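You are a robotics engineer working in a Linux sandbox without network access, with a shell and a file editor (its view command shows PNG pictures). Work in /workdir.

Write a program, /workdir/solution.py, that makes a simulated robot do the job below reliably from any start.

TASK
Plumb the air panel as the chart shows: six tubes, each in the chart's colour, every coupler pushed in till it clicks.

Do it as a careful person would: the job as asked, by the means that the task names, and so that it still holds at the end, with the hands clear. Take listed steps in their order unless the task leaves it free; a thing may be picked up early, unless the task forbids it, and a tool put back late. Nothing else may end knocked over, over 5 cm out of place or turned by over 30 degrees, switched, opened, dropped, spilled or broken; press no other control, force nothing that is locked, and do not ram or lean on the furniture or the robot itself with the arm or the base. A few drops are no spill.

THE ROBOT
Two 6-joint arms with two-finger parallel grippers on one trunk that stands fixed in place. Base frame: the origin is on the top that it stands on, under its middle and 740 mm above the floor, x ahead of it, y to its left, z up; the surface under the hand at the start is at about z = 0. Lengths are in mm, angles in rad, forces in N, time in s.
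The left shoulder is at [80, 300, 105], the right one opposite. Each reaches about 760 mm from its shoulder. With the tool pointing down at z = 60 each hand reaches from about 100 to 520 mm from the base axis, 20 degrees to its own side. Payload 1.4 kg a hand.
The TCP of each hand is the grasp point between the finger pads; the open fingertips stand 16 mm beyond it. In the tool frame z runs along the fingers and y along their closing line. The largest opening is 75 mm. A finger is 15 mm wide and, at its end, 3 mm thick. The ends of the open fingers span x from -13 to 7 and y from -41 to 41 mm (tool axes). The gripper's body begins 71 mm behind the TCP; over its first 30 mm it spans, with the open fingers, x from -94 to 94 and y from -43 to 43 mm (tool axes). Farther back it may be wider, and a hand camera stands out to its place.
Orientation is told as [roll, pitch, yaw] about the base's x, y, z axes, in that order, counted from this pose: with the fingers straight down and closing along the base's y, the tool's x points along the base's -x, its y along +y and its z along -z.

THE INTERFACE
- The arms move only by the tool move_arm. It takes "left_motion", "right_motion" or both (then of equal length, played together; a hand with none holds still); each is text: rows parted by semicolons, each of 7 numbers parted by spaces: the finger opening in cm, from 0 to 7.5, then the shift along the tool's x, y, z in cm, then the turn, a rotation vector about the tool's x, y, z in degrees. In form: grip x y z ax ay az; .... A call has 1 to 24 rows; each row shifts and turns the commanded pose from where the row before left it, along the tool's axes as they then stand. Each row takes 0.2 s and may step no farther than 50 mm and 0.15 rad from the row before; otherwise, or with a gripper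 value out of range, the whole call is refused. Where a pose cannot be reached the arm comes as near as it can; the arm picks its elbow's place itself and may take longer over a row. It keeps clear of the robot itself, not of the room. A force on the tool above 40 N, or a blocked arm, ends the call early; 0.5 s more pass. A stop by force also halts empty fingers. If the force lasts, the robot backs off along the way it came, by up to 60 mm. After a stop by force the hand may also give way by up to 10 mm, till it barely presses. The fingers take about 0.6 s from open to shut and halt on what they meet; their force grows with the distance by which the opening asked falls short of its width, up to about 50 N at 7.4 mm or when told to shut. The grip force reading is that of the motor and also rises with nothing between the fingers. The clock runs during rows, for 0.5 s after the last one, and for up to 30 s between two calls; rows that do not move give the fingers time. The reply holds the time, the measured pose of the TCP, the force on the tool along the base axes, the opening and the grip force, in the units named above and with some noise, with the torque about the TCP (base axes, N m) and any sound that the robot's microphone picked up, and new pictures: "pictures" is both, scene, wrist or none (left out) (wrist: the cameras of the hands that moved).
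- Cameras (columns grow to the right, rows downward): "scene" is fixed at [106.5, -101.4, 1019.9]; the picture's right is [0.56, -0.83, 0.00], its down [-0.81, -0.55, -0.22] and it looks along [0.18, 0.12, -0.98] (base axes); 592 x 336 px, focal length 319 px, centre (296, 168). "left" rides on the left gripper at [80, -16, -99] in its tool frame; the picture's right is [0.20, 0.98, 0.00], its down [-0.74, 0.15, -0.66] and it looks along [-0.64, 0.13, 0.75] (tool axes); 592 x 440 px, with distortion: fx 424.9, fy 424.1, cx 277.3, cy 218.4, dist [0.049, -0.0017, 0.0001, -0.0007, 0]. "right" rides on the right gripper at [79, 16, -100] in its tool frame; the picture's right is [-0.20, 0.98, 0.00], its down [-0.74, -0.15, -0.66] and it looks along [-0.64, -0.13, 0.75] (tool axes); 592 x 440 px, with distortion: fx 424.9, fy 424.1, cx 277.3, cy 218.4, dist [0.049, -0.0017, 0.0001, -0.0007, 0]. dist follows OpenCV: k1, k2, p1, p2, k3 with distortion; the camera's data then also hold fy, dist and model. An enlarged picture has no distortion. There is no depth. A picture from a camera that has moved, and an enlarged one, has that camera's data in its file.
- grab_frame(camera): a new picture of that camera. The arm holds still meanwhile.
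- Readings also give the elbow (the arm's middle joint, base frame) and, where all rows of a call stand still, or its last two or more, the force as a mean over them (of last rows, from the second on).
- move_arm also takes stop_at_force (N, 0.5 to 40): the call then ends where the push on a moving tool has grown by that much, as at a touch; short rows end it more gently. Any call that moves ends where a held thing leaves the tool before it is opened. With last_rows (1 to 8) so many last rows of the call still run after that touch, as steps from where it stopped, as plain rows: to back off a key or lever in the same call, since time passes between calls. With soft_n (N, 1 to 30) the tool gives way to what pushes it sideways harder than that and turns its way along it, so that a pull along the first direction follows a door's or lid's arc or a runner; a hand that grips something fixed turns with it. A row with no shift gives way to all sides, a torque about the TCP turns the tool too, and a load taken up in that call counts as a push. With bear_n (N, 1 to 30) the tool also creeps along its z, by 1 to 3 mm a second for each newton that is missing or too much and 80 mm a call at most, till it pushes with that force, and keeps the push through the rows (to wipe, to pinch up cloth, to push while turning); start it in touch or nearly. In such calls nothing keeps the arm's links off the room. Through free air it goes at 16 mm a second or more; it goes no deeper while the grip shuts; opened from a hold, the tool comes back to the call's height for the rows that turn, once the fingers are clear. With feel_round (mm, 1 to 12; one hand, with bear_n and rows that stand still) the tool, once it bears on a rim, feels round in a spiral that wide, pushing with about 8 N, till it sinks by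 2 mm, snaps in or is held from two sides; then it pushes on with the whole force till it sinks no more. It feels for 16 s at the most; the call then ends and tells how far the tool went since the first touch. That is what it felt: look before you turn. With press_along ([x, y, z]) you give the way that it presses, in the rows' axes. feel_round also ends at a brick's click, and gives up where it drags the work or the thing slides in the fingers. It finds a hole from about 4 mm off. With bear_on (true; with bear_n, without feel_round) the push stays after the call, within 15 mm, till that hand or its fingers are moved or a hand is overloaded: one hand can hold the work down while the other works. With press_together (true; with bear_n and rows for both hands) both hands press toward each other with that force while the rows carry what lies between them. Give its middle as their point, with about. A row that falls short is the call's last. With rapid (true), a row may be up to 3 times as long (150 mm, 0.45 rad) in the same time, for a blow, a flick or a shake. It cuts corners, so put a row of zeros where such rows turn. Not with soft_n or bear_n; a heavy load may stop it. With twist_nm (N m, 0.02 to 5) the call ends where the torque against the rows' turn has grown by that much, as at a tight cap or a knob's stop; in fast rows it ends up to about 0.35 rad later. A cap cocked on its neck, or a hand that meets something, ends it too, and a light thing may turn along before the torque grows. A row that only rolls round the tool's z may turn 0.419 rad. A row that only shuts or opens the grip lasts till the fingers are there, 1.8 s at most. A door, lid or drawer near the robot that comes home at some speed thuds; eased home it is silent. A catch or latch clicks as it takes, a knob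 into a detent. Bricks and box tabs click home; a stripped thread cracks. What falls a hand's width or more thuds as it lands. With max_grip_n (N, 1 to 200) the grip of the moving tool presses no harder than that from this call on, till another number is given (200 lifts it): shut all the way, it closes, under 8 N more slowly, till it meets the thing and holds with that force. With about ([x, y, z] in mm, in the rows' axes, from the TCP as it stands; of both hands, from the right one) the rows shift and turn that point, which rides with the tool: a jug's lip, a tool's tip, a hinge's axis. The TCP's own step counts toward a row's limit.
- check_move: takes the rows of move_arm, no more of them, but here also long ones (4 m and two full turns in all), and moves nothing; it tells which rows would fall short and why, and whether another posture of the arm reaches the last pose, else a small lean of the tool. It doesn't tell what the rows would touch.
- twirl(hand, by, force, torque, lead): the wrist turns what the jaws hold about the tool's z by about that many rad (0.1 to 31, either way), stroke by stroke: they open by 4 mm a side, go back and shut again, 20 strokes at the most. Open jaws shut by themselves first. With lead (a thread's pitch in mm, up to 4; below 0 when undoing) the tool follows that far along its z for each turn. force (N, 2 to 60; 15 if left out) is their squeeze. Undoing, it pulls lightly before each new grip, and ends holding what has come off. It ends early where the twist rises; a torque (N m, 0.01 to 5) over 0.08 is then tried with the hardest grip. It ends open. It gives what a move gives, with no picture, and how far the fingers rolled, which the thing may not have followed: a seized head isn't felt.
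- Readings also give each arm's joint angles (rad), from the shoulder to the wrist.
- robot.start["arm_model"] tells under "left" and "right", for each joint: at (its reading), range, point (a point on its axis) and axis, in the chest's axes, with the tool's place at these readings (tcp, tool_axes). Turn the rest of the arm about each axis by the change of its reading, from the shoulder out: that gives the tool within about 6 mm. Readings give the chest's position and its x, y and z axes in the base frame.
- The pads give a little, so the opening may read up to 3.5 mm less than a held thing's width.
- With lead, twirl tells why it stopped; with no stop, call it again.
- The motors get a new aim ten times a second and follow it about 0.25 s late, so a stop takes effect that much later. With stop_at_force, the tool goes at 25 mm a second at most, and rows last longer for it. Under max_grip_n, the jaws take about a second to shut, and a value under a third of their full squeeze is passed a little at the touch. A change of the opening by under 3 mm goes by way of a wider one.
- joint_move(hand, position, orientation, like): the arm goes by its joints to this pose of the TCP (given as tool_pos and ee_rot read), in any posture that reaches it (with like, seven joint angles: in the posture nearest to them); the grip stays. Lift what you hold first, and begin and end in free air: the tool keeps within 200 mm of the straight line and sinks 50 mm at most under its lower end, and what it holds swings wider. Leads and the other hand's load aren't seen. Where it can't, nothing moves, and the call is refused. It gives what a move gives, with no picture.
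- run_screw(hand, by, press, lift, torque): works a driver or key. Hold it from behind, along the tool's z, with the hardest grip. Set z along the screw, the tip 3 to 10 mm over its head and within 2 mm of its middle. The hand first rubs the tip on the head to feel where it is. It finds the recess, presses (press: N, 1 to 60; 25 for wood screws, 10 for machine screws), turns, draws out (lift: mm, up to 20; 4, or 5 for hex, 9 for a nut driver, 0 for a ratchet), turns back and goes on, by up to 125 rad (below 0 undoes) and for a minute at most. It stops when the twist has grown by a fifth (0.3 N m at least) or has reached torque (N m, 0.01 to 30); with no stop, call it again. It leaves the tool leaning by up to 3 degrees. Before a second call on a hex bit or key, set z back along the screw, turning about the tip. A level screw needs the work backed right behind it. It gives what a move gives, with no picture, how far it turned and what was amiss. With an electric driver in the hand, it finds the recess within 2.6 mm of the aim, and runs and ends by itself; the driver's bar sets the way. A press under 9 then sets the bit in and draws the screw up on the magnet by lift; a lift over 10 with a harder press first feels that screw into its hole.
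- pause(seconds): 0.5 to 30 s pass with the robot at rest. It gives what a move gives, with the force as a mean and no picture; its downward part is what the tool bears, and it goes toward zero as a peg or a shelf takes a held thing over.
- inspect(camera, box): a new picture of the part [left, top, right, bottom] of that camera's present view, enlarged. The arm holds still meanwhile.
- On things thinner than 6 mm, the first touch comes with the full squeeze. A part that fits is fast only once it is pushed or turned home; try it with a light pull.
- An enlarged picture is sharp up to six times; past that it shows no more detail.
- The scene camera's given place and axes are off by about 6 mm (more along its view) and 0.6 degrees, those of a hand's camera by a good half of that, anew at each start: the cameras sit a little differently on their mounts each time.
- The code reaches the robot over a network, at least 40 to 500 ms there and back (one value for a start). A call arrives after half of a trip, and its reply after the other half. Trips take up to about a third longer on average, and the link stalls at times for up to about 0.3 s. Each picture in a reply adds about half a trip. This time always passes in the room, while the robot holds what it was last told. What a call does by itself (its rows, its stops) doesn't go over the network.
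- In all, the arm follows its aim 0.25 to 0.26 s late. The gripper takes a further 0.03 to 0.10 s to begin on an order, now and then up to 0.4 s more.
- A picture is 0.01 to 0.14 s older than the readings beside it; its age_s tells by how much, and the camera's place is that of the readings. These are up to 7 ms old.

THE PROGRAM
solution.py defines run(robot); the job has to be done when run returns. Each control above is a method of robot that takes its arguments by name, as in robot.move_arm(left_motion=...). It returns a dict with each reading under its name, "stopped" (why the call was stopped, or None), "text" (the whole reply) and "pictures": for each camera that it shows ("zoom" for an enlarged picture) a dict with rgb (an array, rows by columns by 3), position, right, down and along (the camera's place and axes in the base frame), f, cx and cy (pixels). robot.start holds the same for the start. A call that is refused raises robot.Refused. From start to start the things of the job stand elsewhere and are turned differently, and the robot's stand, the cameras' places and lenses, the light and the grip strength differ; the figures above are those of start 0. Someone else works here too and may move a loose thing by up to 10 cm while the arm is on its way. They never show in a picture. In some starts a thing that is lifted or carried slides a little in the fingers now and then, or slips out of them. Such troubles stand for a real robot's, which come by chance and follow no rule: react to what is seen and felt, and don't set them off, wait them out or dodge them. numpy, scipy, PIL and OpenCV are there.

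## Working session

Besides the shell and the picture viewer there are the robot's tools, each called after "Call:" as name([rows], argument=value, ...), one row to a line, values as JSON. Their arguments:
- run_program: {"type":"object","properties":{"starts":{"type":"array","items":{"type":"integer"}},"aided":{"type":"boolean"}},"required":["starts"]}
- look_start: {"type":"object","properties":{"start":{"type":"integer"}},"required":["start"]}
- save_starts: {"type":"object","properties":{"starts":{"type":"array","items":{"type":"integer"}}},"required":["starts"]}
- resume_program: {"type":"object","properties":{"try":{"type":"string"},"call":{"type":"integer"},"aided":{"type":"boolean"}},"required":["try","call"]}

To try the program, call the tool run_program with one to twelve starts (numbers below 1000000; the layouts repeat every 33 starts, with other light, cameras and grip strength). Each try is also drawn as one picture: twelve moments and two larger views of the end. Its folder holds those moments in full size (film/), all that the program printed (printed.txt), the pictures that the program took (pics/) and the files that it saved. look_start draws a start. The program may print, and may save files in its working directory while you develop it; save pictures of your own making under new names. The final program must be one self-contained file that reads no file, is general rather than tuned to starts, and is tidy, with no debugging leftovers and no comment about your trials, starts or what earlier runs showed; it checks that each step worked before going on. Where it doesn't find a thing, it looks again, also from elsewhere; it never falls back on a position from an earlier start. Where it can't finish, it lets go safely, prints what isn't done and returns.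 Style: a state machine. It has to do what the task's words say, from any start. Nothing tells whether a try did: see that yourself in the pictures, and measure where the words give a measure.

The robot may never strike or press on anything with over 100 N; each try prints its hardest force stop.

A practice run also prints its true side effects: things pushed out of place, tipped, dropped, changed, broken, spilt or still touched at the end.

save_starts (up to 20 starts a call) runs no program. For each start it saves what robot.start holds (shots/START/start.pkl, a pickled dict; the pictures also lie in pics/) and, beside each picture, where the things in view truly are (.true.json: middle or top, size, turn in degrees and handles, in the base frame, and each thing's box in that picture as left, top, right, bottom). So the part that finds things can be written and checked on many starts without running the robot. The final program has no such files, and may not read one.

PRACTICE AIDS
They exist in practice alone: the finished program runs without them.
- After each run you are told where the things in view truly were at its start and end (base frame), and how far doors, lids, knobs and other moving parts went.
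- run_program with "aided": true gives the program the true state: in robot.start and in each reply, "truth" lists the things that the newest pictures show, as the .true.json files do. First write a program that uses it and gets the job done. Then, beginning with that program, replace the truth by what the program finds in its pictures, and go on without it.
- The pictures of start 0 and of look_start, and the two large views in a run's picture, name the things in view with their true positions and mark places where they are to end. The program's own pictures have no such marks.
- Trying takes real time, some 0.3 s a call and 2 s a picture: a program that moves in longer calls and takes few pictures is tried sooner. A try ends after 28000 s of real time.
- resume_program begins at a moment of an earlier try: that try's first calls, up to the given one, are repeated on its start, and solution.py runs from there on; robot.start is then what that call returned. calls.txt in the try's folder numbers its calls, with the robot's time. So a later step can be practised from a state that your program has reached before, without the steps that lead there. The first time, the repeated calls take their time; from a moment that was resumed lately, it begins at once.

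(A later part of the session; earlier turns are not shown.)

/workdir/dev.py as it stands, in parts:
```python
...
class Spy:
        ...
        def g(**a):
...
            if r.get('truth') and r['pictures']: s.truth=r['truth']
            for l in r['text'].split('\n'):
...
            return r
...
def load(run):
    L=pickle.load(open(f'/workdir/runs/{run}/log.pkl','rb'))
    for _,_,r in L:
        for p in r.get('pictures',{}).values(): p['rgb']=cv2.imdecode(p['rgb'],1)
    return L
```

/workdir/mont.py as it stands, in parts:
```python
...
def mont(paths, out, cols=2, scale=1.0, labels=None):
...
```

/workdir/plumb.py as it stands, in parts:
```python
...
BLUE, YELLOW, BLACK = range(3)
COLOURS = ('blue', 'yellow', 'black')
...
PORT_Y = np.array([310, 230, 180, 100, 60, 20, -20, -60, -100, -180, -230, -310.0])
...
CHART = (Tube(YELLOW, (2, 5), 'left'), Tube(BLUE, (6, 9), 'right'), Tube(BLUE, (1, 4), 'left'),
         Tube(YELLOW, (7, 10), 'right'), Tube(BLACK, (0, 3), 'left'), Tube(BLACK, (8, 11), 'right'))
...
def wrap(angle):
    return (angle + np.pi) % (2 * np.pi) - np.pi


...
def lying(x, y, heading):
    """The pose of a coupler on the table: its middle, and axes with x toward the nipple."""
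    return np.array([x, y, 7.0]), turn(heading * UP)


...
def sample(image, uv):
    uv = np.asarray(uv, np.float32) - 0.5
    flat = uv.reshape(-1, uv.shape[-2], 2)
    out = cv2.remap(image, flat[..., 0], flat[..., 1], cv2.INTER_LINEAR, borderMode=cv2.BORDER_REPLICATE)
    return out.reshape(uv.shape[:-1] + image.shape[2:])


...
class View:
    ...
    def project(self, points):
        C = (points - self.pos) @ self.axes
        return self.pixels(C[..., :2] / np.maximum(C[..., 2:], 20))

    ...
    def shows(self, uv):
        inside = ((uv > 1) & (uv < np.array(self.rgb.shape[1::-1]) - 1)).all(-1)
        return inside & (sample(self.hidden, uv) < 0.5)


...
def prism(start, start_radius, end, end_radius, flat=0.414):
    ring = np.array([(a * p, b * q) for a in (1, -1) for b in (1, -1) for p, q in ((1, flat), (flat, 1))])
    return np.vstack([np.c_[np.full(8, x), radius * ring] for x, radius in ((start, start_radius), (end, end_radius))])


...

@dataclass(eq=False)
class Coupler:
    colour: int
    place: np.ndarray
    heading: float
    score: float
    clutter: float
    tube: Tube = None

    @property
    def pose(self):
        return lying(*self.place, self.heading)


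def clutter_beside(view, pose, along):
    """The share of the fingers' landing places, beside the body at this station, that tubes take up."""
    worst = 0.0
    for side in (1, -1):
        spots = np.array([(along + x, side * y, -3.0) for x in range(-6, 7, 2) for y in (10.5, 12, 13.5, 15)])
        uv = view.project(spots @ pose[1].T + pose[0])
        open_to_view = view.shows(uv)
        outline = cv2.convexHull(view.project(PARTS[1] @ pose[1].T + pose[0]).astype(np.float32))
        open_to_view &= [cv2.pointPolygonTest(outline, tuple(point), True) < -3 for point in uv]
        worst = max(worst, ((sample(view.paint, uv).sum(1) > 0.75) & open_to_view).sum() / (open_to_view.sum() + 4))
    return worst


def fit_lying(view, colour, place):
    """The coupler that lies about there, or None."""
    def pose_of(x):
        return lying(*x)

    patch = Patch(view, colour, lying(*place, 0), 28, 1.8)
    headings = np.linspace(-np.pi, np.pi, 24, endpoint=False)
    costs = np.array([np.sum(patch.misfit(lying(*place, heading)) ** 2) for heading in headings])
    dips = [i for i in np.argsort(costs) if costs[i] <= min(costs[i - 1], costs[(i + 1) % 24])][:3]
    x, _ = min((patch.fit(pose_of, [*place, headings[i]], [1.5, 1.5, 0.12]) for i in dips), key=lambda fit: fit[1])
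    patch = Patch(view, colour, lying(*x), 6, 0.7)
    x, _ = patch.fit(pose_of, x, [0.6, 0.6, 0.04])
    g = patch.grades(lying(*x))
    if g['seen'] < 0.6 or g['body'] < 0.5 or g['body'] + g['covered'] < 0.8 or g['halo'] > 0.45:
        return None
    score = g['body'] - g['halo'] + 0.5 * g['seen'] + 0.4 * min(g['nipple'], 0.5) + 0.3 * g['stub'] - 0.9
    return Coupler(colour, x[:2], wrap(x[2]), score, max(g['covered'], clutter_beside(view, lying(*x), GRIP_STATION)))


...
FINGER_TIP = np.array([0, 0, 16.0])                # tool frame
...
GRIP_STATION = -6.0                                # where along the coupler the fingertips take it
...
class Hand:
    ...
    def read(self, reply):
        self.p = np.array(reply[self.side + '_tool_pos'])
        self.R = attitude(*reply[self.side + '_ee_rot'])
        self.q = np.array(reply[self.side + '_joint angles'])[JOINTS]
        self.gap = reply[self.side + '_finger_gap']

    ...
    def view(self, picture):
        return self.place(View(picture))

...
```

```bash
cd /workdir && cat dev.py wrap.py mont.py; ls runs; ls runs/018_start2 | head -50
```

```text
import pickle,sys,time,copy,numpy as np,cv2
import plumb
np.set_printoptions(precision=2,suppress=True,linewidth=250,legacy='1.25')
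LIMIT=[450]
class Spy:
    def __init__(s,robot): s.r=robot; s.start=robot.start; s.Refused=robot.Refused; s.n=0; s.t=0; s.log=[(0,'start',robot.start)]; s.state=''; s.truth=[]
    def __getattr__(s,k):
        f=getattr(s.r,k)
        def g(**a):
            if s.t>LIMIT[0]: raise SystemExit('time cap')
            r=f(**a); s.n+=1; s.t=r.get('time',s.t); s.log.append((s.n,s.state,r))
            if r.get('truth') and r['pictures']: s.truth=r['truth']
            for l in r['text'].split('\n'):
                if not l.startswith(('time','left_','right_','chest','left joints','right joints','taken','heard: snap','stops so far','every row')) and 'times; it' not in l and l.strip(): print('   >> call',s.n,l[:250])
            return r
        return g
def drive(robot,hook=None,job=None,state=None,n0=0):
    spy=Spy(robot); spy.n=n0
    if job is None: job=plumb.Job(spy); state=job.survey
    else: job.robot=spy; state=getattr(job,state)
    saves={}; t0=time.process_time()
    try:
        while state:
            spy.state=state.__name__
            if spy.state in ('choose','approach','carry','insert','scan'):
                d={k:v for k,v in job.__dict__.items() if k not in ('robot','reply','debug')}; saves[spy.n,spy.state]=pickle.dumps(d)
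            print('[%d t=%.0f] %s'%(spy.n,job.reply['time'],spy.state), plumb.PORTS[job.port] if spy.state=='approach' else '')
            name=spy.state; state=state()
            if name=='survey' and job.panel is not None:
                print('panel',job.panel)
                for h in job.hands.values(): print(h.side,len(h.sightings),np.degrees(h.error[:9]),h.error[9:12],'rms %.2f'%np.std(h.misfit(h.error,job.panel)[15:]))
            if name=='carry' and getattr(job,'debug',None):
                v,uv,k=job.debug; im=v.rgb[90:260,190:380,::-1]; im=cv2.resize((255*(im/255.)**.7).astype(np.uint8),None,fx=2,fy=2,interpolation=cv2.INTER_CUBIC)
                for i,c in ((0,(255,0,0)),(-1,(255,0,0)),(32,(0,0,255)),(k,(0,255,0))): cv2.polylines(im,[(((uv[:,i]-[190,90])*2-.5)*16).astype(np.int32)],False,c,1,cv2.LINE_AA,4)
                cv2.imwrite('held_%03d.png'%spy.n,im); job.debug=None
            if name in ('approach','carry') and spy.truth and job.target is not None:
                ref=np.r_[job.target.place,7] if name=='approach' else job.hand.pose()[0]
                T=[t for t in spy.truth if t['name']==plumb.COLOURS[job.tube.colour]+' coupler']
                if T: t=min(T,key=lambda t:np.linalg.norm(t['centre']-ref)); print('   T',t['centre'],t['yaw']+90,t['tilt'])
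            if hook and hook(job,name): break
    finally:
        print('RESULT plugged',len(job.plugged),'tries',job.tries,'calls',spy.n,'t',job.reply['time'],'cpu %.0f'%(time.process_time()-t0))
        pickle.dump(saves,open('saves.pkl','wb'))
        for _,_,r in spy.log:
            for p in r.get('pictures',{}).values(): p['rgb']=cv2.imencode('.png',p['rgb'])[1]
        pickle.dump(spy.log,open('log.pkl','wb'))
def restore(robot,run,call,state):
    job=plumb.Job.__new__(plumb.Job); job.__dict__.update(pickle.loads(pickle.load(open(f'/workdir/runs/{run}/saves.pkl','rb'))[call,state])); job.reply=robot.start; job.robot=robot
    return job
def load(run):
    L=pickle.load(open(f'/workdir/runs/{run}/log.pkl','rb'))
    for _,_,r in L:
        for p in r.get('pictures',{}).values(): p['rgb']=cv2.imdecode(p['rgb'],1)
    return L
import sys; sys.path.insert(0,'/workdir')
import dev
def run(robot): dev.drive(robot)
import sys, cv2, numpy as np
def mont(paths, out, cols=2, scale=1.0, labels=None):
    ims=[cv2.imread(p) if isinstance(p,str) else p for p in paths]
    ims=[cv2.resize(i,None,fx=scale,fy=scale,interpolation=cv2.INTER_CUBIC if scale>1 else cv2.INTER_AREA) if scale!=1 else i for i in ims]
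    h=max(i.shape[0] for i in ims); w=max(i.shape[1] for i in ims)
    rows=(len(ims)+cols-1)//cols
    M=np.zeros((rows*h,cols*w,3),np.uint8)
    for k,i in enumerate(ims):
        r,c=divmod(k,cols)
        M[r*h:r*h+i.shape[0],c*w:c*w+i.shape[1]]=i
        l=labels[k] if labels else (paths[k].split('/')[-1] if isinstance(paths[k],str) else str(k))
        cv2.putText(M,str(l),(c*w+4,r*h+14),cv2.FONT_HERSHEY_SIMPLEX,0.45,(0,0,255),1,cv2.LINE_AA)
    cv2.imwrite(out,M)
if __name__=='__main__':
    mont(sys.argv[4:], sys.argv[1], int(sys.argv[2]), float(sys.argv[3]))
002_start1
004_start7
005_start40
006_start13
006_start2
006_start28
008_start2
009_start2
010_start2
011_start2
012_start2
013_start0
013_start22
013_start29
013_start32
013_start4
013_start7
014_start2
015_start2
016_start2
017_start2
018_start2
calls.txt
film
film.png
held_020.png
held_033.png
held_044.png
held_086.png
held_129.png
held_140.png
held_152.png
held_161.png
held_174.png
held_185.png
held_202.png
held_213.png
held_224.png
log.pkl
pics
printed.txt
saves.pkl
solution.py
```

```bash
cd /workdir && sed -n 1,140p runs/018_start2/printed.txt | cut -c1-200
```

```text
[0 t=0] survey 
stock al349,371/16(0.93,0.00) al366,309/16(0.91,0.00) ul370,236/10(0.88,0.02) ul383,173/10(0.94,0.01) ll383,63/-11(1.00,0.01) ll372,0/-10(1.00,0.01) ur355,-62/-8(0.95,0.02) ur346,-126/-7(0.98,0.28) lr
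panel [447.11 -10.65  -0.01]
left 34 [ 0.55  0.2  -0.48 -1.1   0.37 -2.09  0.07  0.    0.25] [-3.01  0.09 -5.88] rms 0.65
right 39 [-0.48  0.34 -0.24 -0.11  0.15  4.15  0.08 -0.12  0.48] [-2.73  2.37 -3.12] rms 0.97
[13 t=18] choose 
[13 t=18] approach SIDE B
   hover [383.9  60.4] -9.8 1.04 0.01 (-0.47, 0)
   T [381.0, 61.0, 7.0] -10.0 90
[16 t=25] grasp 
   grip [0.8 0.  0.6] 12.8
[19 t=29] carry 
   held [-5.9 -0.  15.7] slid 0.0
   T [389.0, 174.0, 39.0] 0.0 90
[20 t=31] insert 
   before [-6.5  0.3 -0.8]
   push (12, 14) [15.8  0.7  0.7] [-17.6, -0.1, 1.5] snap
   push (11, -2.5) [11.1 -0.4 -1. ] [1.7, -0.6, 5.5] 
[24 t=37] release 
plugged SIDE B
[25 t=39] choose 
[25 t=39] approach 1B
   hover [374.7  -1.2] -41.6 1.04 0.01 (-0.47, 0)
   hover [374.9  -1.7] -42.0 0.97 0.01 (-0.47, 0)
   T [372.0, -1.0, 7.0] -42.0 90
[29 t=42] grasp 
   grip [-0.7  0.9  0.8] 12.8
[32 t=46] carry 
   held [-7.5 -0.  16.8] slid 1.0
   T [390.0, 10.0, 41.0] 0.0 90
[33 t=49] insert 
   before [-7.1 -0.2 -0.4]
   push (12, 14) [16.2  2.1  0.7] [-18.5, 0.1, 4.3] snap
   push (11, -2.5) [ 9.8 -1.4 -0.2] [2.7, -0.1, -2.7] 
[38 t=56] release 
plugged 1B
[39 t=58] choose 
[39 t=58] approach 1A
   hover [382.5 173.4] 9.8 0.89 0.72 (-0.47, 0)
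   T [380.0, 174.0, 7.0] 11.0 90
[41 t=60] grasp 
   grip [ 0.6 -0.8  1.7] 12.8
[43 t=63] carry 
   held [-5.6  0.  16.9] slid 5.0
   T [389.0, 68.0, 39.0] 1.0 89
[44 t=65] insert 
   before [-8.7  3.5 -6.3]
   push (12, 14) [ 4.   7.9 -6.3] [-19.9, 9.0, 4.5] 
   push (11, -2.5) [ -4.5   2.5 -10.2] [-4.5, 11.5, -1.0] 
   before [-7.4 -0.9 -0.4]
   push (12, 14) [ 4.3  3.  -1.9] [-20.5, 9.1, 1.7] 
   push (11, -2.5) [-2.7 -1.7 -5.3] [0.5, 5.8, 0.4] 
   before [-7.  -1.1  3.5]
   push (12, 14) [4.5 3.3 4.6] [-16.0, 4.2, 6.0] 
   push (11, -2.5) [-2.5 -0.7  2.1] [-2.5, 7.3, -0.7] 
   before [-6.4 -1.3 -4.3]
   push (12, 14) [ 4.2  3.2 -7.9] [-21.6, 7.4, 1.4] 
   push (11, -2.5) [ -2.4  -1.  -10. ] [-1.3, 4.6, 0.4] 
   before [-6.2  3.2  1.6]
   push (12, 14) [ 4.4  8.1 -1.1] [-21.5, 3.5, 3.3] 
   push (11, -2.5) [-2.2  4.4 -3.6] [1.2, 0.9, 0.6] 
   before [-8.4 -3.7  0.2]
   push (12, 14) [14.9 -0.8  1.3] [-12.2, 2.7, 2.6] snap
   push (11, -2.5) [ 8.5 -4.4 -0.7] [2.7, 5.7, -0.8] 
[77 t=110] release 
plugged 1A
[78 t=111] choose 
[78 t=111] approach SIDE A
   >> call 80 heard: pop
   hover [364.9 242.5] 48.0 0.98 0.01 (-0.47, 0)
   hover [371.5 235.8] 48.9 0.85 0.63 (-0.47, 0)
   T [368.0, 237.0, 7.0] 49.0 90
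[82 t=115] grasp 
   grip [ 0.3 -0.6  1.2] 12.8
[85 t=119] carry 
   held [-6.5  0.  16.8] slid 0.0
   T [391.0, 219.0, 41.0] 1.0 90
[86 t=122] insert 
   before [-7.  -0.1  0.5]
   push (12, 14) [14.3  0.8  1.2] [-12.9, 1.2, -0.8] 
   push (12, 19) [15.8  0.5  2. ] [-21.9, 2.3, -4.9] 
   push (11, -2.5) [ 9.9 -0.  -0.3] [3.9, -0.5, -1.7] 
   before [-8.8 -0.1  4.3]
   push (12, 14) [13.1  0.8  2.3] [-12.8, 0.1, -7.4] 
   push (12, 19) [15.2  0.3  3. ] [-17.7, 2.2, -9.6] 
   push (11, -2.5) [ 9.5 -1.5  1.5] [9.8, -0.5, -9.2] 
   before [-55.9   6.6 -24.9]
   push (12, 14) [  3.6   3.3 -13.9] [-8.6, 0.4, 0.5] 
   push (11, -2.5) [-52.4   9.3 -31. ] [-1.8, 1.5, -0.4] 
   before [-5.4  3.5 -1.1]
   push (12, 14) [ 6.3  4.3 -1.7] [-19.4, -0.4, 2.3] 
   push (11, -2.5) [-2.4  4.4 -5.1] [0.8, -0.2, 0.4] 
   before [-7.4 -5.1  0.9]
   push (12, 14) [ 6.1 -4.2  0.9] [-19.8, 0.7, 3.8] 
   push (11, -2.5) [-0.5 -3.9 -5.5] [3.3, -0.1, 0.3] 
   before [-6.6 -0.3  8. ]
   push (12, 14) [11.1  0.5  7.8] [-15.6, 0.9, -4.3] 
   push (12, 19) [12.4  0.8  8.7] [-17.5, -1.1, -2.0] 
   push (11, -2.5) [6.8 0.2 5.9] [4.1, -0.8, -3.1] 
[117 t=167] lay_down 
[119 t=169] let_go 
[120 t=171] scan 
   >> call 122 heard: pop
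stock al345,368/16(0.91,0.00) al367,308/13(0.84,0.00) ul359,223/47(0.98,0.01) ur357,-57/-9(0.94,0.02) ur347,-121/-8(0.88,0.02) lr312,-164/10(0.98,0.01) lr325,-229/10(0.98,0.01) ar358,-310/31(0.94,0.00
[123 t=177] choose 
[123 t=177] approach SIDE A
   hover [361.7 223.5] 48.3 0.99 0.02 (-0.47, 0)
   T [357.0, 224.0, 7.0] 48.0 90
[125 t=180] grasp 
   grip [0.2 3.2 1.6] 14.4
[128 t=189] carry 
   held [-3.8 -0.  15.9] slid 0.0
   T [391.0, 216.0, 39.0] 0.0 89
[129 t=192] insert 
   before [-7.6  0.4 -1.4]
   push (12, 14) [11.6  3.1  0.7] [-14.8, 0.5, 0.7] 
   push (12, 19) [16.5  3.   2.1] [-21.0, 0.2, 2.5] snap
   push (11, -2.5) [10.4  0.5  0.1] [2.9, 0.9, 0.7] 
[133 t=199] release 
plugged SIDE A
[134 t=201] choose 
[134 t=201] approach END A
   hover [ 349.3 -123.2] -9.3 1.0 0.01 (-0.47, 0)
   T [345.0, -124.0, 7.0] -8.0 90
[137 t=204] grasp 
   grip [-0.5 -1.5 -0.6] 12.8
[139 t=208] carry 
   held [-7.4  0.  15.2] slid 0.5
   T [388.0, -192.0, 41.0] 0.0 90
[140 t=210] insert 
   before [-6.1  0.6  0.6]
   push (12, 14) [18.4 -1.7  1. ] [-12.0, 0.7, -5.8] snap
   push (11, -2.5) [14.   0.8 -1.5] [6.4, 1.5, -1.8] 
[144 t=216] release 
plugged END A
[145 t=218] choose 
[145 t=218] approach 2A
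   hover [363.6 -58.8] 38.7 0.98 0.01 (-0.47, 0)
   hover [364.5 -60.1] 38.1 1.0 0.01 (-0.47, 0)
   T [360.0, -59.0, 7.0] 39.0 90
```

View /workdir/runs/018_start2/film.png

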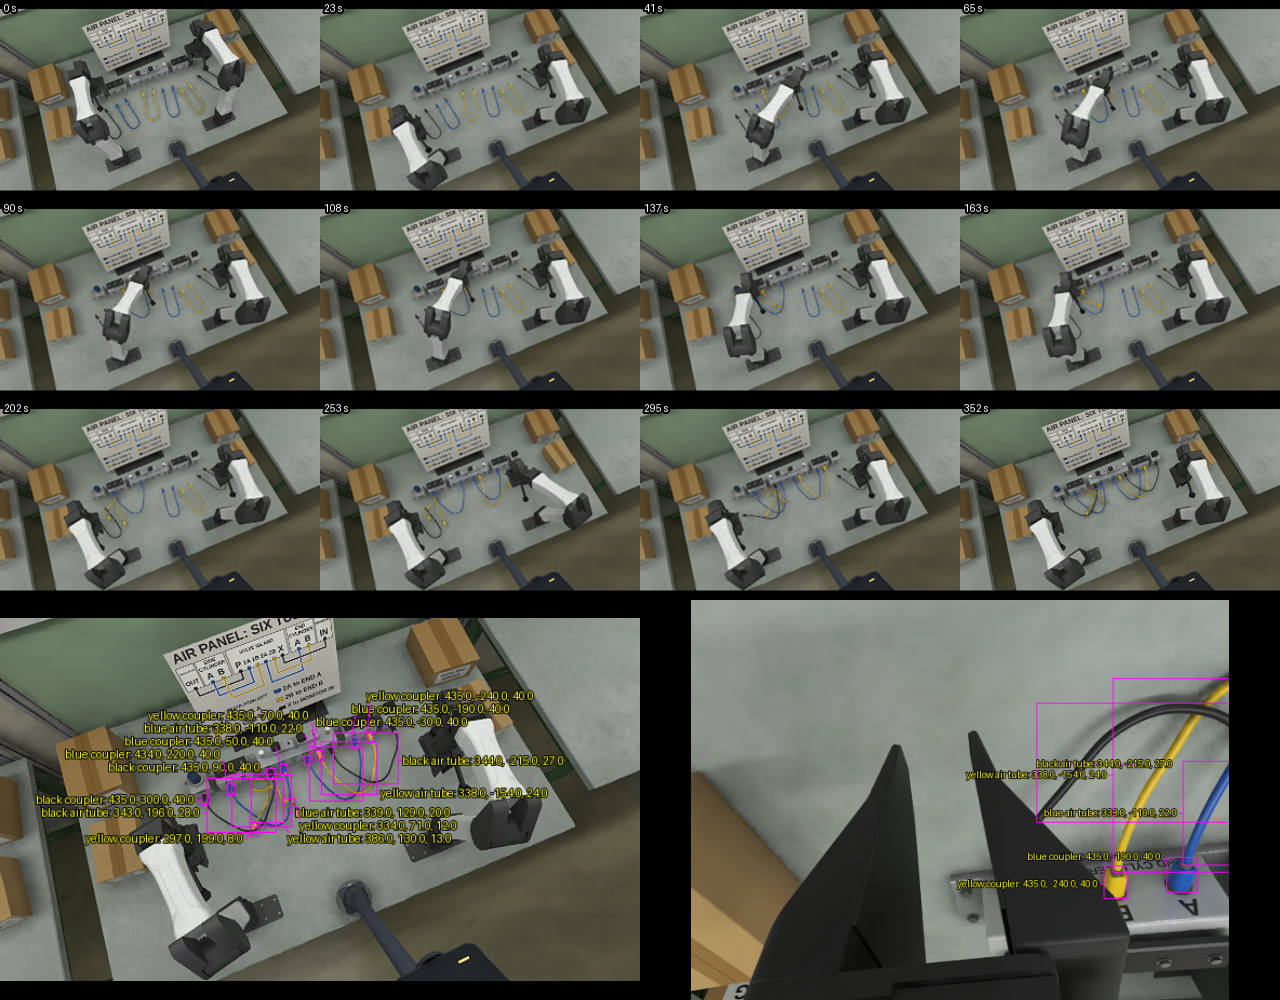

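```bash
cd /workdir && cat > /tmp/a.py <<'E'
import dev,cv2,numpy as np
from mont import mont
L=dev.load('018_start2')
ims=[];lab=[]
for n,s,r in L:
    if 26<=n<=90 and 'left' in r.get('pictures',{}):
        ims.append(r['pictures']['left']['rgb'][...,::-1].copy()); lab.append(f'{n} {s}')
print(lab)
mont(ims,'v/a.png',3,0.85,lab)
E
PYTHONPATH=/workdir python3 /tmp/a.py
```

```text
Traceback (most recent call last):
  File "/tmp/a.py", line 1, in <module>
    import dev,cv2,numpy as np
  File "/workdir/dev.py", line 1, in <module>
    import pickle,sys,time,copy,numpy as np,cv2
ModuleNotFoundError: No module named 'cv2'
```

View /workdir/v/a.png

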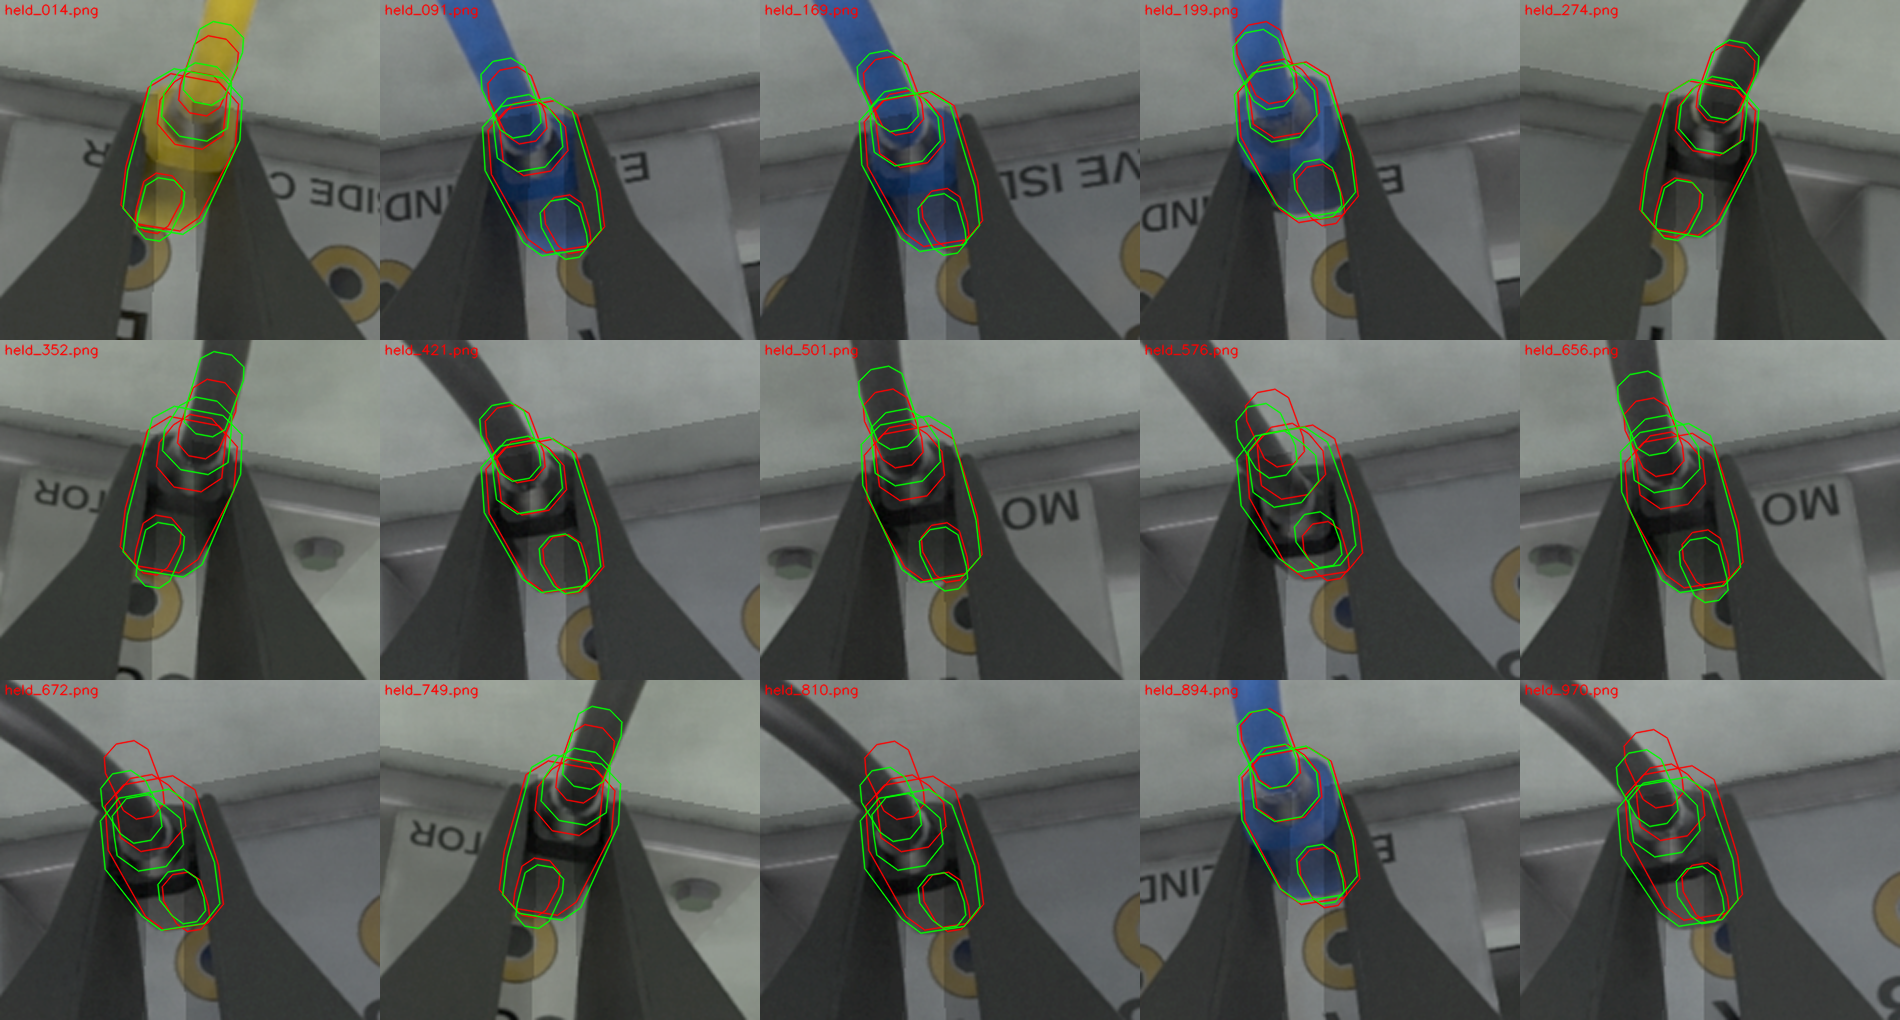

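```bash
cd /workdir && echo $PYTHONPATH; cp /tmp/a.py a_.py && python3 a_.py
```

```text
['27 approach', '29 approach', '33 carry', '41 approach', '44 carry', '80 approach', '82 approach', '86 carry']
```

View /workdir/v/a.png

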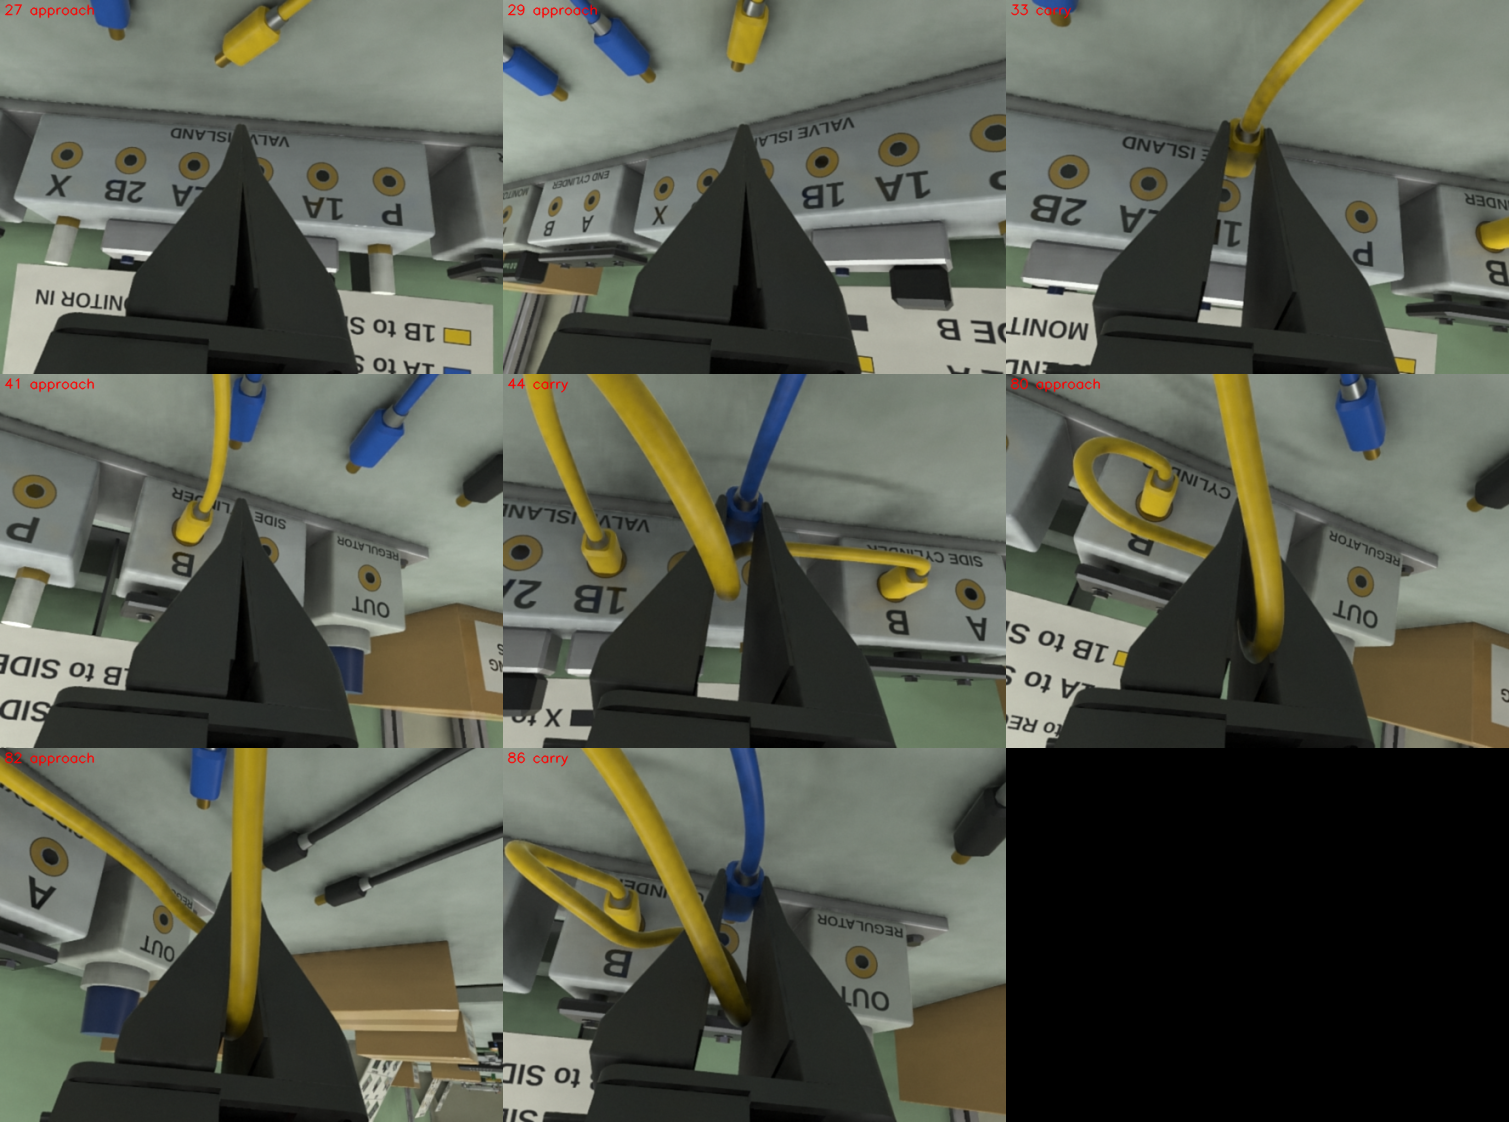

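```bash
cd /workdir && ls shots/2 shots/2/pics; python3 - <<'E'
import json,glob
T=json.load(open(glob.glob('shots/2/**/*scene*.true.json',recursive=True)[0]))
print(type(T), len(T))
for t in (T if isinstance(T,list) else T['things']): print({k:v for k,v in t.items() if k!='box'})
import dev
L=dev.load('018_start2')
for n,s,r in L[::-1]:
    if r.get('truth') and r['pictures']:
        for t in r['truth']:
            if 'tube' in t['name']: print(n,t)
        break
E
```

```text
shots/2:
pics
start.pkl

shots/2/pics:
000_left.json
000_left.png
000_left.true.json
000_right.json
000_right.png
000_right.true.json
000_scene.json
000_scene.png
000_scene.true.json
<class 'dict'> 2
{'name': 'black air tube', 'centre': [255.0, 311.0, 4.0], 'corners': [[190.0, 315.0, 3.0], [201.0, 271.0, 3.0], [345.0, 303.0, 7.0], [327.0, 365.0, 7.0]], 'top_z': 7.0}
{'name': 'black coupler', 'centre': [347.0, 370.0, 7.0], 'size': [14.0, 14.0, 44.0], 'yaw': -74.0, 'tilt': 90, 'foot_top_z': [0.0, 14.0]}
{'name': 'black coupler', 'centre': [364.0, 309.0, 7.0], 'size': [14.0, 14.0, 44.0], 'yaw': -74.0, 'tilt': 90, 'foot_top_z': [0.0, 14.0]}
{'name': 'blue air tube', 'centre': [271.0, 186.0, 4.0], 'corners': [[206.0, 196.0, 3.0], [213.0, 151.0, 3.0], [360.0, 171.0, 7.0], [348.0, 233.0, 7.0]], 'top_z': 7.0}
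{'name': 'blue coupler', 'centre': [368.0, 237.0, 7.0], 'size': [14.0, 14.0, 44.0], 'yaw': -79.0, 'tilt': 90, 'foot_top_z': [0.0, 14.0]}
{'name': 'blue coupler', 'centre': [380.0, 174.0, 7.0], 'size': [14.0, 14.0, 44.0], 'yaw': -79.0, 'tilt': 90, 'foot_top_z': [0.0, 14.0]}
{'name': 'yellow air tube', 'centre': [273.0, 47.0, 4.0], 'corners': [[207.0, 35.0, 3.0], [351.0, 1.0, 7.0], [362.0, 65.0, 7.0], [215.0, 80.0, 3.0]], 'top_z': 7.0}
{'name': 'yellow coupler', 'centre': [381.0, 61.0, 7.0], 'size': [14.0, 14.0, 44.0], 'yaw': -100.0, 'tilt': 90, 'foot_top_z': [0.0, 14.0]}
{'name': 'yellow coupler', 'centre': [371.0, -2.0, 7.0], 'size': [14.0, 14.0, 44.0], 'yaw': -100.0, 'tilt': 90, 'foot_top_z': [0.0, 14.0]}
{'name': 'blue air tube', 'centre': [247.0, -77.0, 4.0], 'corners': [[180.0, -91.0, 3.0], [325.0, -121.0, 7.0], [335.0, -58.0, 7.0], [188.0, -45.0, 3.0]], 'top_z': 7.0}
{'name': 'blue coupler', 'centre': [354.0, -60.0, 7.0], 'size': [14.0, 14.0, 44.0], 'yaw': -98.0, 'tilt': 90, 'foot_top_z': [0.0, 14.0]}
{'name': 'blue coupler', 'centre': [345.0, -124.0, 7.0], 'size': [14.0, 14.0, 44.0], 'yaw': -98.0, 'tilt': 90, 'foot_top_z': [0.0, 14.0]}
{'name': 'yellow air tube', 'centre': [214.0, -217.0, 4.0], 'corners': [[148.0, -206.0, 3.0], [156.0, -251.0, 3.0], [303.0, -233.0, 7.0], [291.0, -170.0, 7.0]], 'top_z': 7.0}
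{'name': 'yellow coupler', 'centre': [310.0, -166.0, 7.0], 'size': [14.0, 14.0, 44.0], 'yaw': -79.0, 'tilt': 90, 'foot_top_z': [0.0, 14.0]}
{'name': 'yellow coupler', 'centre': [322.0, -229.0, 7.0], 'size': [14.0, 14.0, 44.0], 'yaw': -79.0, 'tilt': 90, 'foot_top_z': [0.0, 14.0]}
{'name': 'black air tube', 'centre': [286.0, -393.0, 4.0], 'corners': [[222.0, -406.0, 3.0], [244.0, -446.0, 3.0], [375.0, -376.0, 7.0], [341.0, -321.0, 7.0]], 'top_z': 7.0}
224 {'name': 'black air tube', 'centre': [343.0, 196.0, 28.0], 'corners': [[308.0, 236.0, 23.0], [308.0, 155.0, 19.0], [415.0, 91.0, 41.0], [415.0, 300.0, 40.0]], 'top_z': 41.0}
224 {'name': 'blue air tube', 'centre': [339.0, 129.0, 20.0], 'corners': [[296.0, 156.0, 3.0], [290.0, 91.0, 11.0], [415.0, 50.0, 40.0], [414.0, 220.0, 40.0]], 'top_z': 40.0}
224 {'name': 'yellow air tube', 'centre': [386.0, 130.0, 13.0], 'corners': [[310.0, 185.0, 11.0], [343.0, 86.0, 22.0], [441.0, 129.0, 4.0], [430.0, 161.0, 8.0]], 'top_z': 35.0}
224 {'name': 'blue air tube', 'centre': [338.0, -110.0, 22.0], 'corners': [[288.0, -80.0, 7.0], [287.0, -140.0, 6.0], [415.0, -190.0, 40.0], [415.0, -30.0, 40.0]], 'top_z': 40.0}
224 {'name': 'yellow air tube', 'centre': [338.0, -154.0, 24.0], 'corners': [[294.0, -119.0, 14.0], [295.0, -189.0, 11.0], [415.0, -240.0, 40.0], [415.0, -70.0, 40.0]], 'top_z': 40.0}
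224 {'name': 'black air tube', 'centre': [323.0, -205.0, 26.0], 'corners': [[282.0, -245.0, 17.0], [370.0, -318.0, 41.0], [415.0, -110.0, 41.0], [300.0, -160.0, 19.0]], 'top_z': 41.0}
```

```bash
cd /workdir && cat > lay.py <<'E'
import json,glob,numpy as np,cv2
from plumb import PORT_Y,CHART,COLOURS
from mont import mont
def things(s):
    out=[]
    for f in glob.glob(f'shots/{s}/pics/*.true.json'):
        for t in json.load(open(f))['things']:
            if not any(o['name']==t['name'] and o.get('centre')==t.get('centre') for o in out): out.append(t)
    return out
if __name__=='__main__':
    for s in range(3): print(sorted(set(t['name'] for t in things(s))), len([t for t in things(s) if 'coupler' in t['name']]))
    print(json.load(open('shots/2/pics/000_scene.true.json')).keys())
    print([t for t in things(2) if 'coupler' not in t['name'] and 'tube' not in t['name']])
E
python3 lay.py
```

```text
['black air tube', 'black coupler', 'blue air tube', 'blue coupler', 'yellow air tube', 'yellow coupler'] 10
['black air tube', 'black coupler', 'blue air tube', 'blue coupler', 'yellow air tube', 'yellow coupler'] 10
['black air tube', 'black coupler', 'blue air tube', 'blue coupler', 'yellow air tube', 'yellow coupler'] 10
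dict_keys(['time_s', 'things'])
[]
```

```bash
cd /workdir && cp plumb.py plumb_v1.py && python3 - <<'E'
import re
s=open('plumb.py').read()

# ---- clutter
a=s.index('@dataclass(eq=False)\nclass Coupler'); b=s.index('def fit_lying')
s=s[:a]+'''@dataclass(eq=False)
class Coupler:
    colour: int
    place: np.ndarray
    heading: float
    score: float = 0.0
    clutter: float = 0.0
    tube: Tube = None

    @property
    def pose(self):
        return lying(*self.place, self.heading)


class Surroundings:
    """What a picture shows round a coupler besides the coupler and its own tube."""
    OWN = (prism(8, 5.5, 24, 5), prism(-18, 9, 12, 9, 0.55), prism(-24, 6, -15, 7), prism(-70, 9, -18, 5))

    def __init__(self, view, coupler):
        self.view, (self.middle, self.axes) = view, coupler.pose
        paint = [(view.paint[..., colour] > 0.7).astype(np.uint8) for colour in range(3)]
        for part, colour in [*zip(self.OWN, (YELLOW, BLACK, BLACK, coupler.colour)), (self.OWN[1], coupler.colour)]:
            outline = view.project(part @ self.axes.T + self.middle).clip(-2000, 2000).astype(np.int32)
            cv2.fillConvexPoly(paint[colour], cv2.convexHull(outline), 0)
        self.foreign = np.max(paint, 0).astype(np.float32)

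    def taken(self, along, aside, half_width, heights):
        """The share of the fingers' way down at this spot, counted from the grip, that other things seem to take up."""
        spots = np.array([(GRIP_STATION + along + x - 0.5 * (z - 3), aside + y, z - 7) for z in heights
                          for x in range(-8, 9, 2) for y in np.arange(-half_width, half_width + 0.1, 1.5)])
        uv = self.view.project(spots @ self.axes.T + self.middle)
        return float(np.mean(np.where(self.view.shows(uv), sample(self.foreign, uv), 0.05)))

    def clutter(self, along=0):
        return self.taken(along, 0, 16.5, (3, 10, 17))

    def ways_down(self, outward):
        """Where to set the fingers down along the coupler, and how far to its side to dive; the freest way first."""
        stations = sorted((0, -12, -24, -36, 12, 24), key=lambda x: self.clutter(x) + 0.0012 * abs(x) * (1 + (x > 0)))
        return [(x, min(range(-21, 22, 7), key=lambda y: self.taken(x, y, 6, (18, 26, 34)) + 0.004 * abs(y) - 0.002 * y * outward))
                for x in stations]


'''+s[b:]
s=s.replace('''    score = g['body'] - g['halo'] + 0.5 * g['seen'] + 0.4 * min(g['nipple'], 0.5) + 0.3 * g['stub'] - 0.9
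    return Coupler(colour, x[:2], wrap(x[2]), score, max(g['covered'], clutter_beside(view, lying(*x), GRIP_STATION)))
''','''    coupler = Coupler(colour, x[:2], wrap(x[2]))
    coupler.score = g['body'] - g['halo'] + 0.5 * g['seen'] + 0.4 * min(g['nipple'], 0.5) + 0.3 * g['stub'] - 0.9
    coupler.clutter = max(g['covered'], Surroundings(view, coupler).clutter())
    return coupler
''')
open('plumb.py','w').write(s)
E
cat > a_.py <<'E'
import dev,pickle,plumb,numpy as np
from plumb import *
L=dev.load('018_start2')
S=pickle.load(open('runs/018_start2/saves.pkl','rb'))
print(sorted(S)[:12])
# height reached at the stop above the coupler
keys=sorted(k for k in S if k[1]=='carry')
for n,st in keys:
    d=pickle.loads(S[n,st]); h=d['hand']
    zs=[]
    for m,s,r in L:
        if n-5<m<=n and s=='grasp': h.read(r); p,R=h.pose(); zs.append((p+R@FINGER_TIP)[2].round(1))
    print(n,zs)
E
python3 a_.py
```

```text
[(13, 'approach'), (13, 'choose'), (19, 'carry'), (20, 'insert'), (25, 'approach'), (25, 'choose'), (32, 'carry'), (33, 'insert'), (39, 'approach'), (39, 'choose'), (43, 'carry'), (44, 'insert')]
19 [24.9, 19.9, 4.1]
32 [22.7, 20.5, 4.3]
43 [23.5, 5.2]
85 [21.7, 20.4, 4.7]
128 [22.3, 21.7, 5.2]
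139 [22.0, 2.9]
151 [21.8, 2.6]
160 [23.0, 3.3]
173 [22.8, 3.2]
184 [21.1, 4.0]
201 [23.8, 20.9, 3.3]
212 [18.8, 20.5, 4.8]
223 [22.0, 3.8]
```

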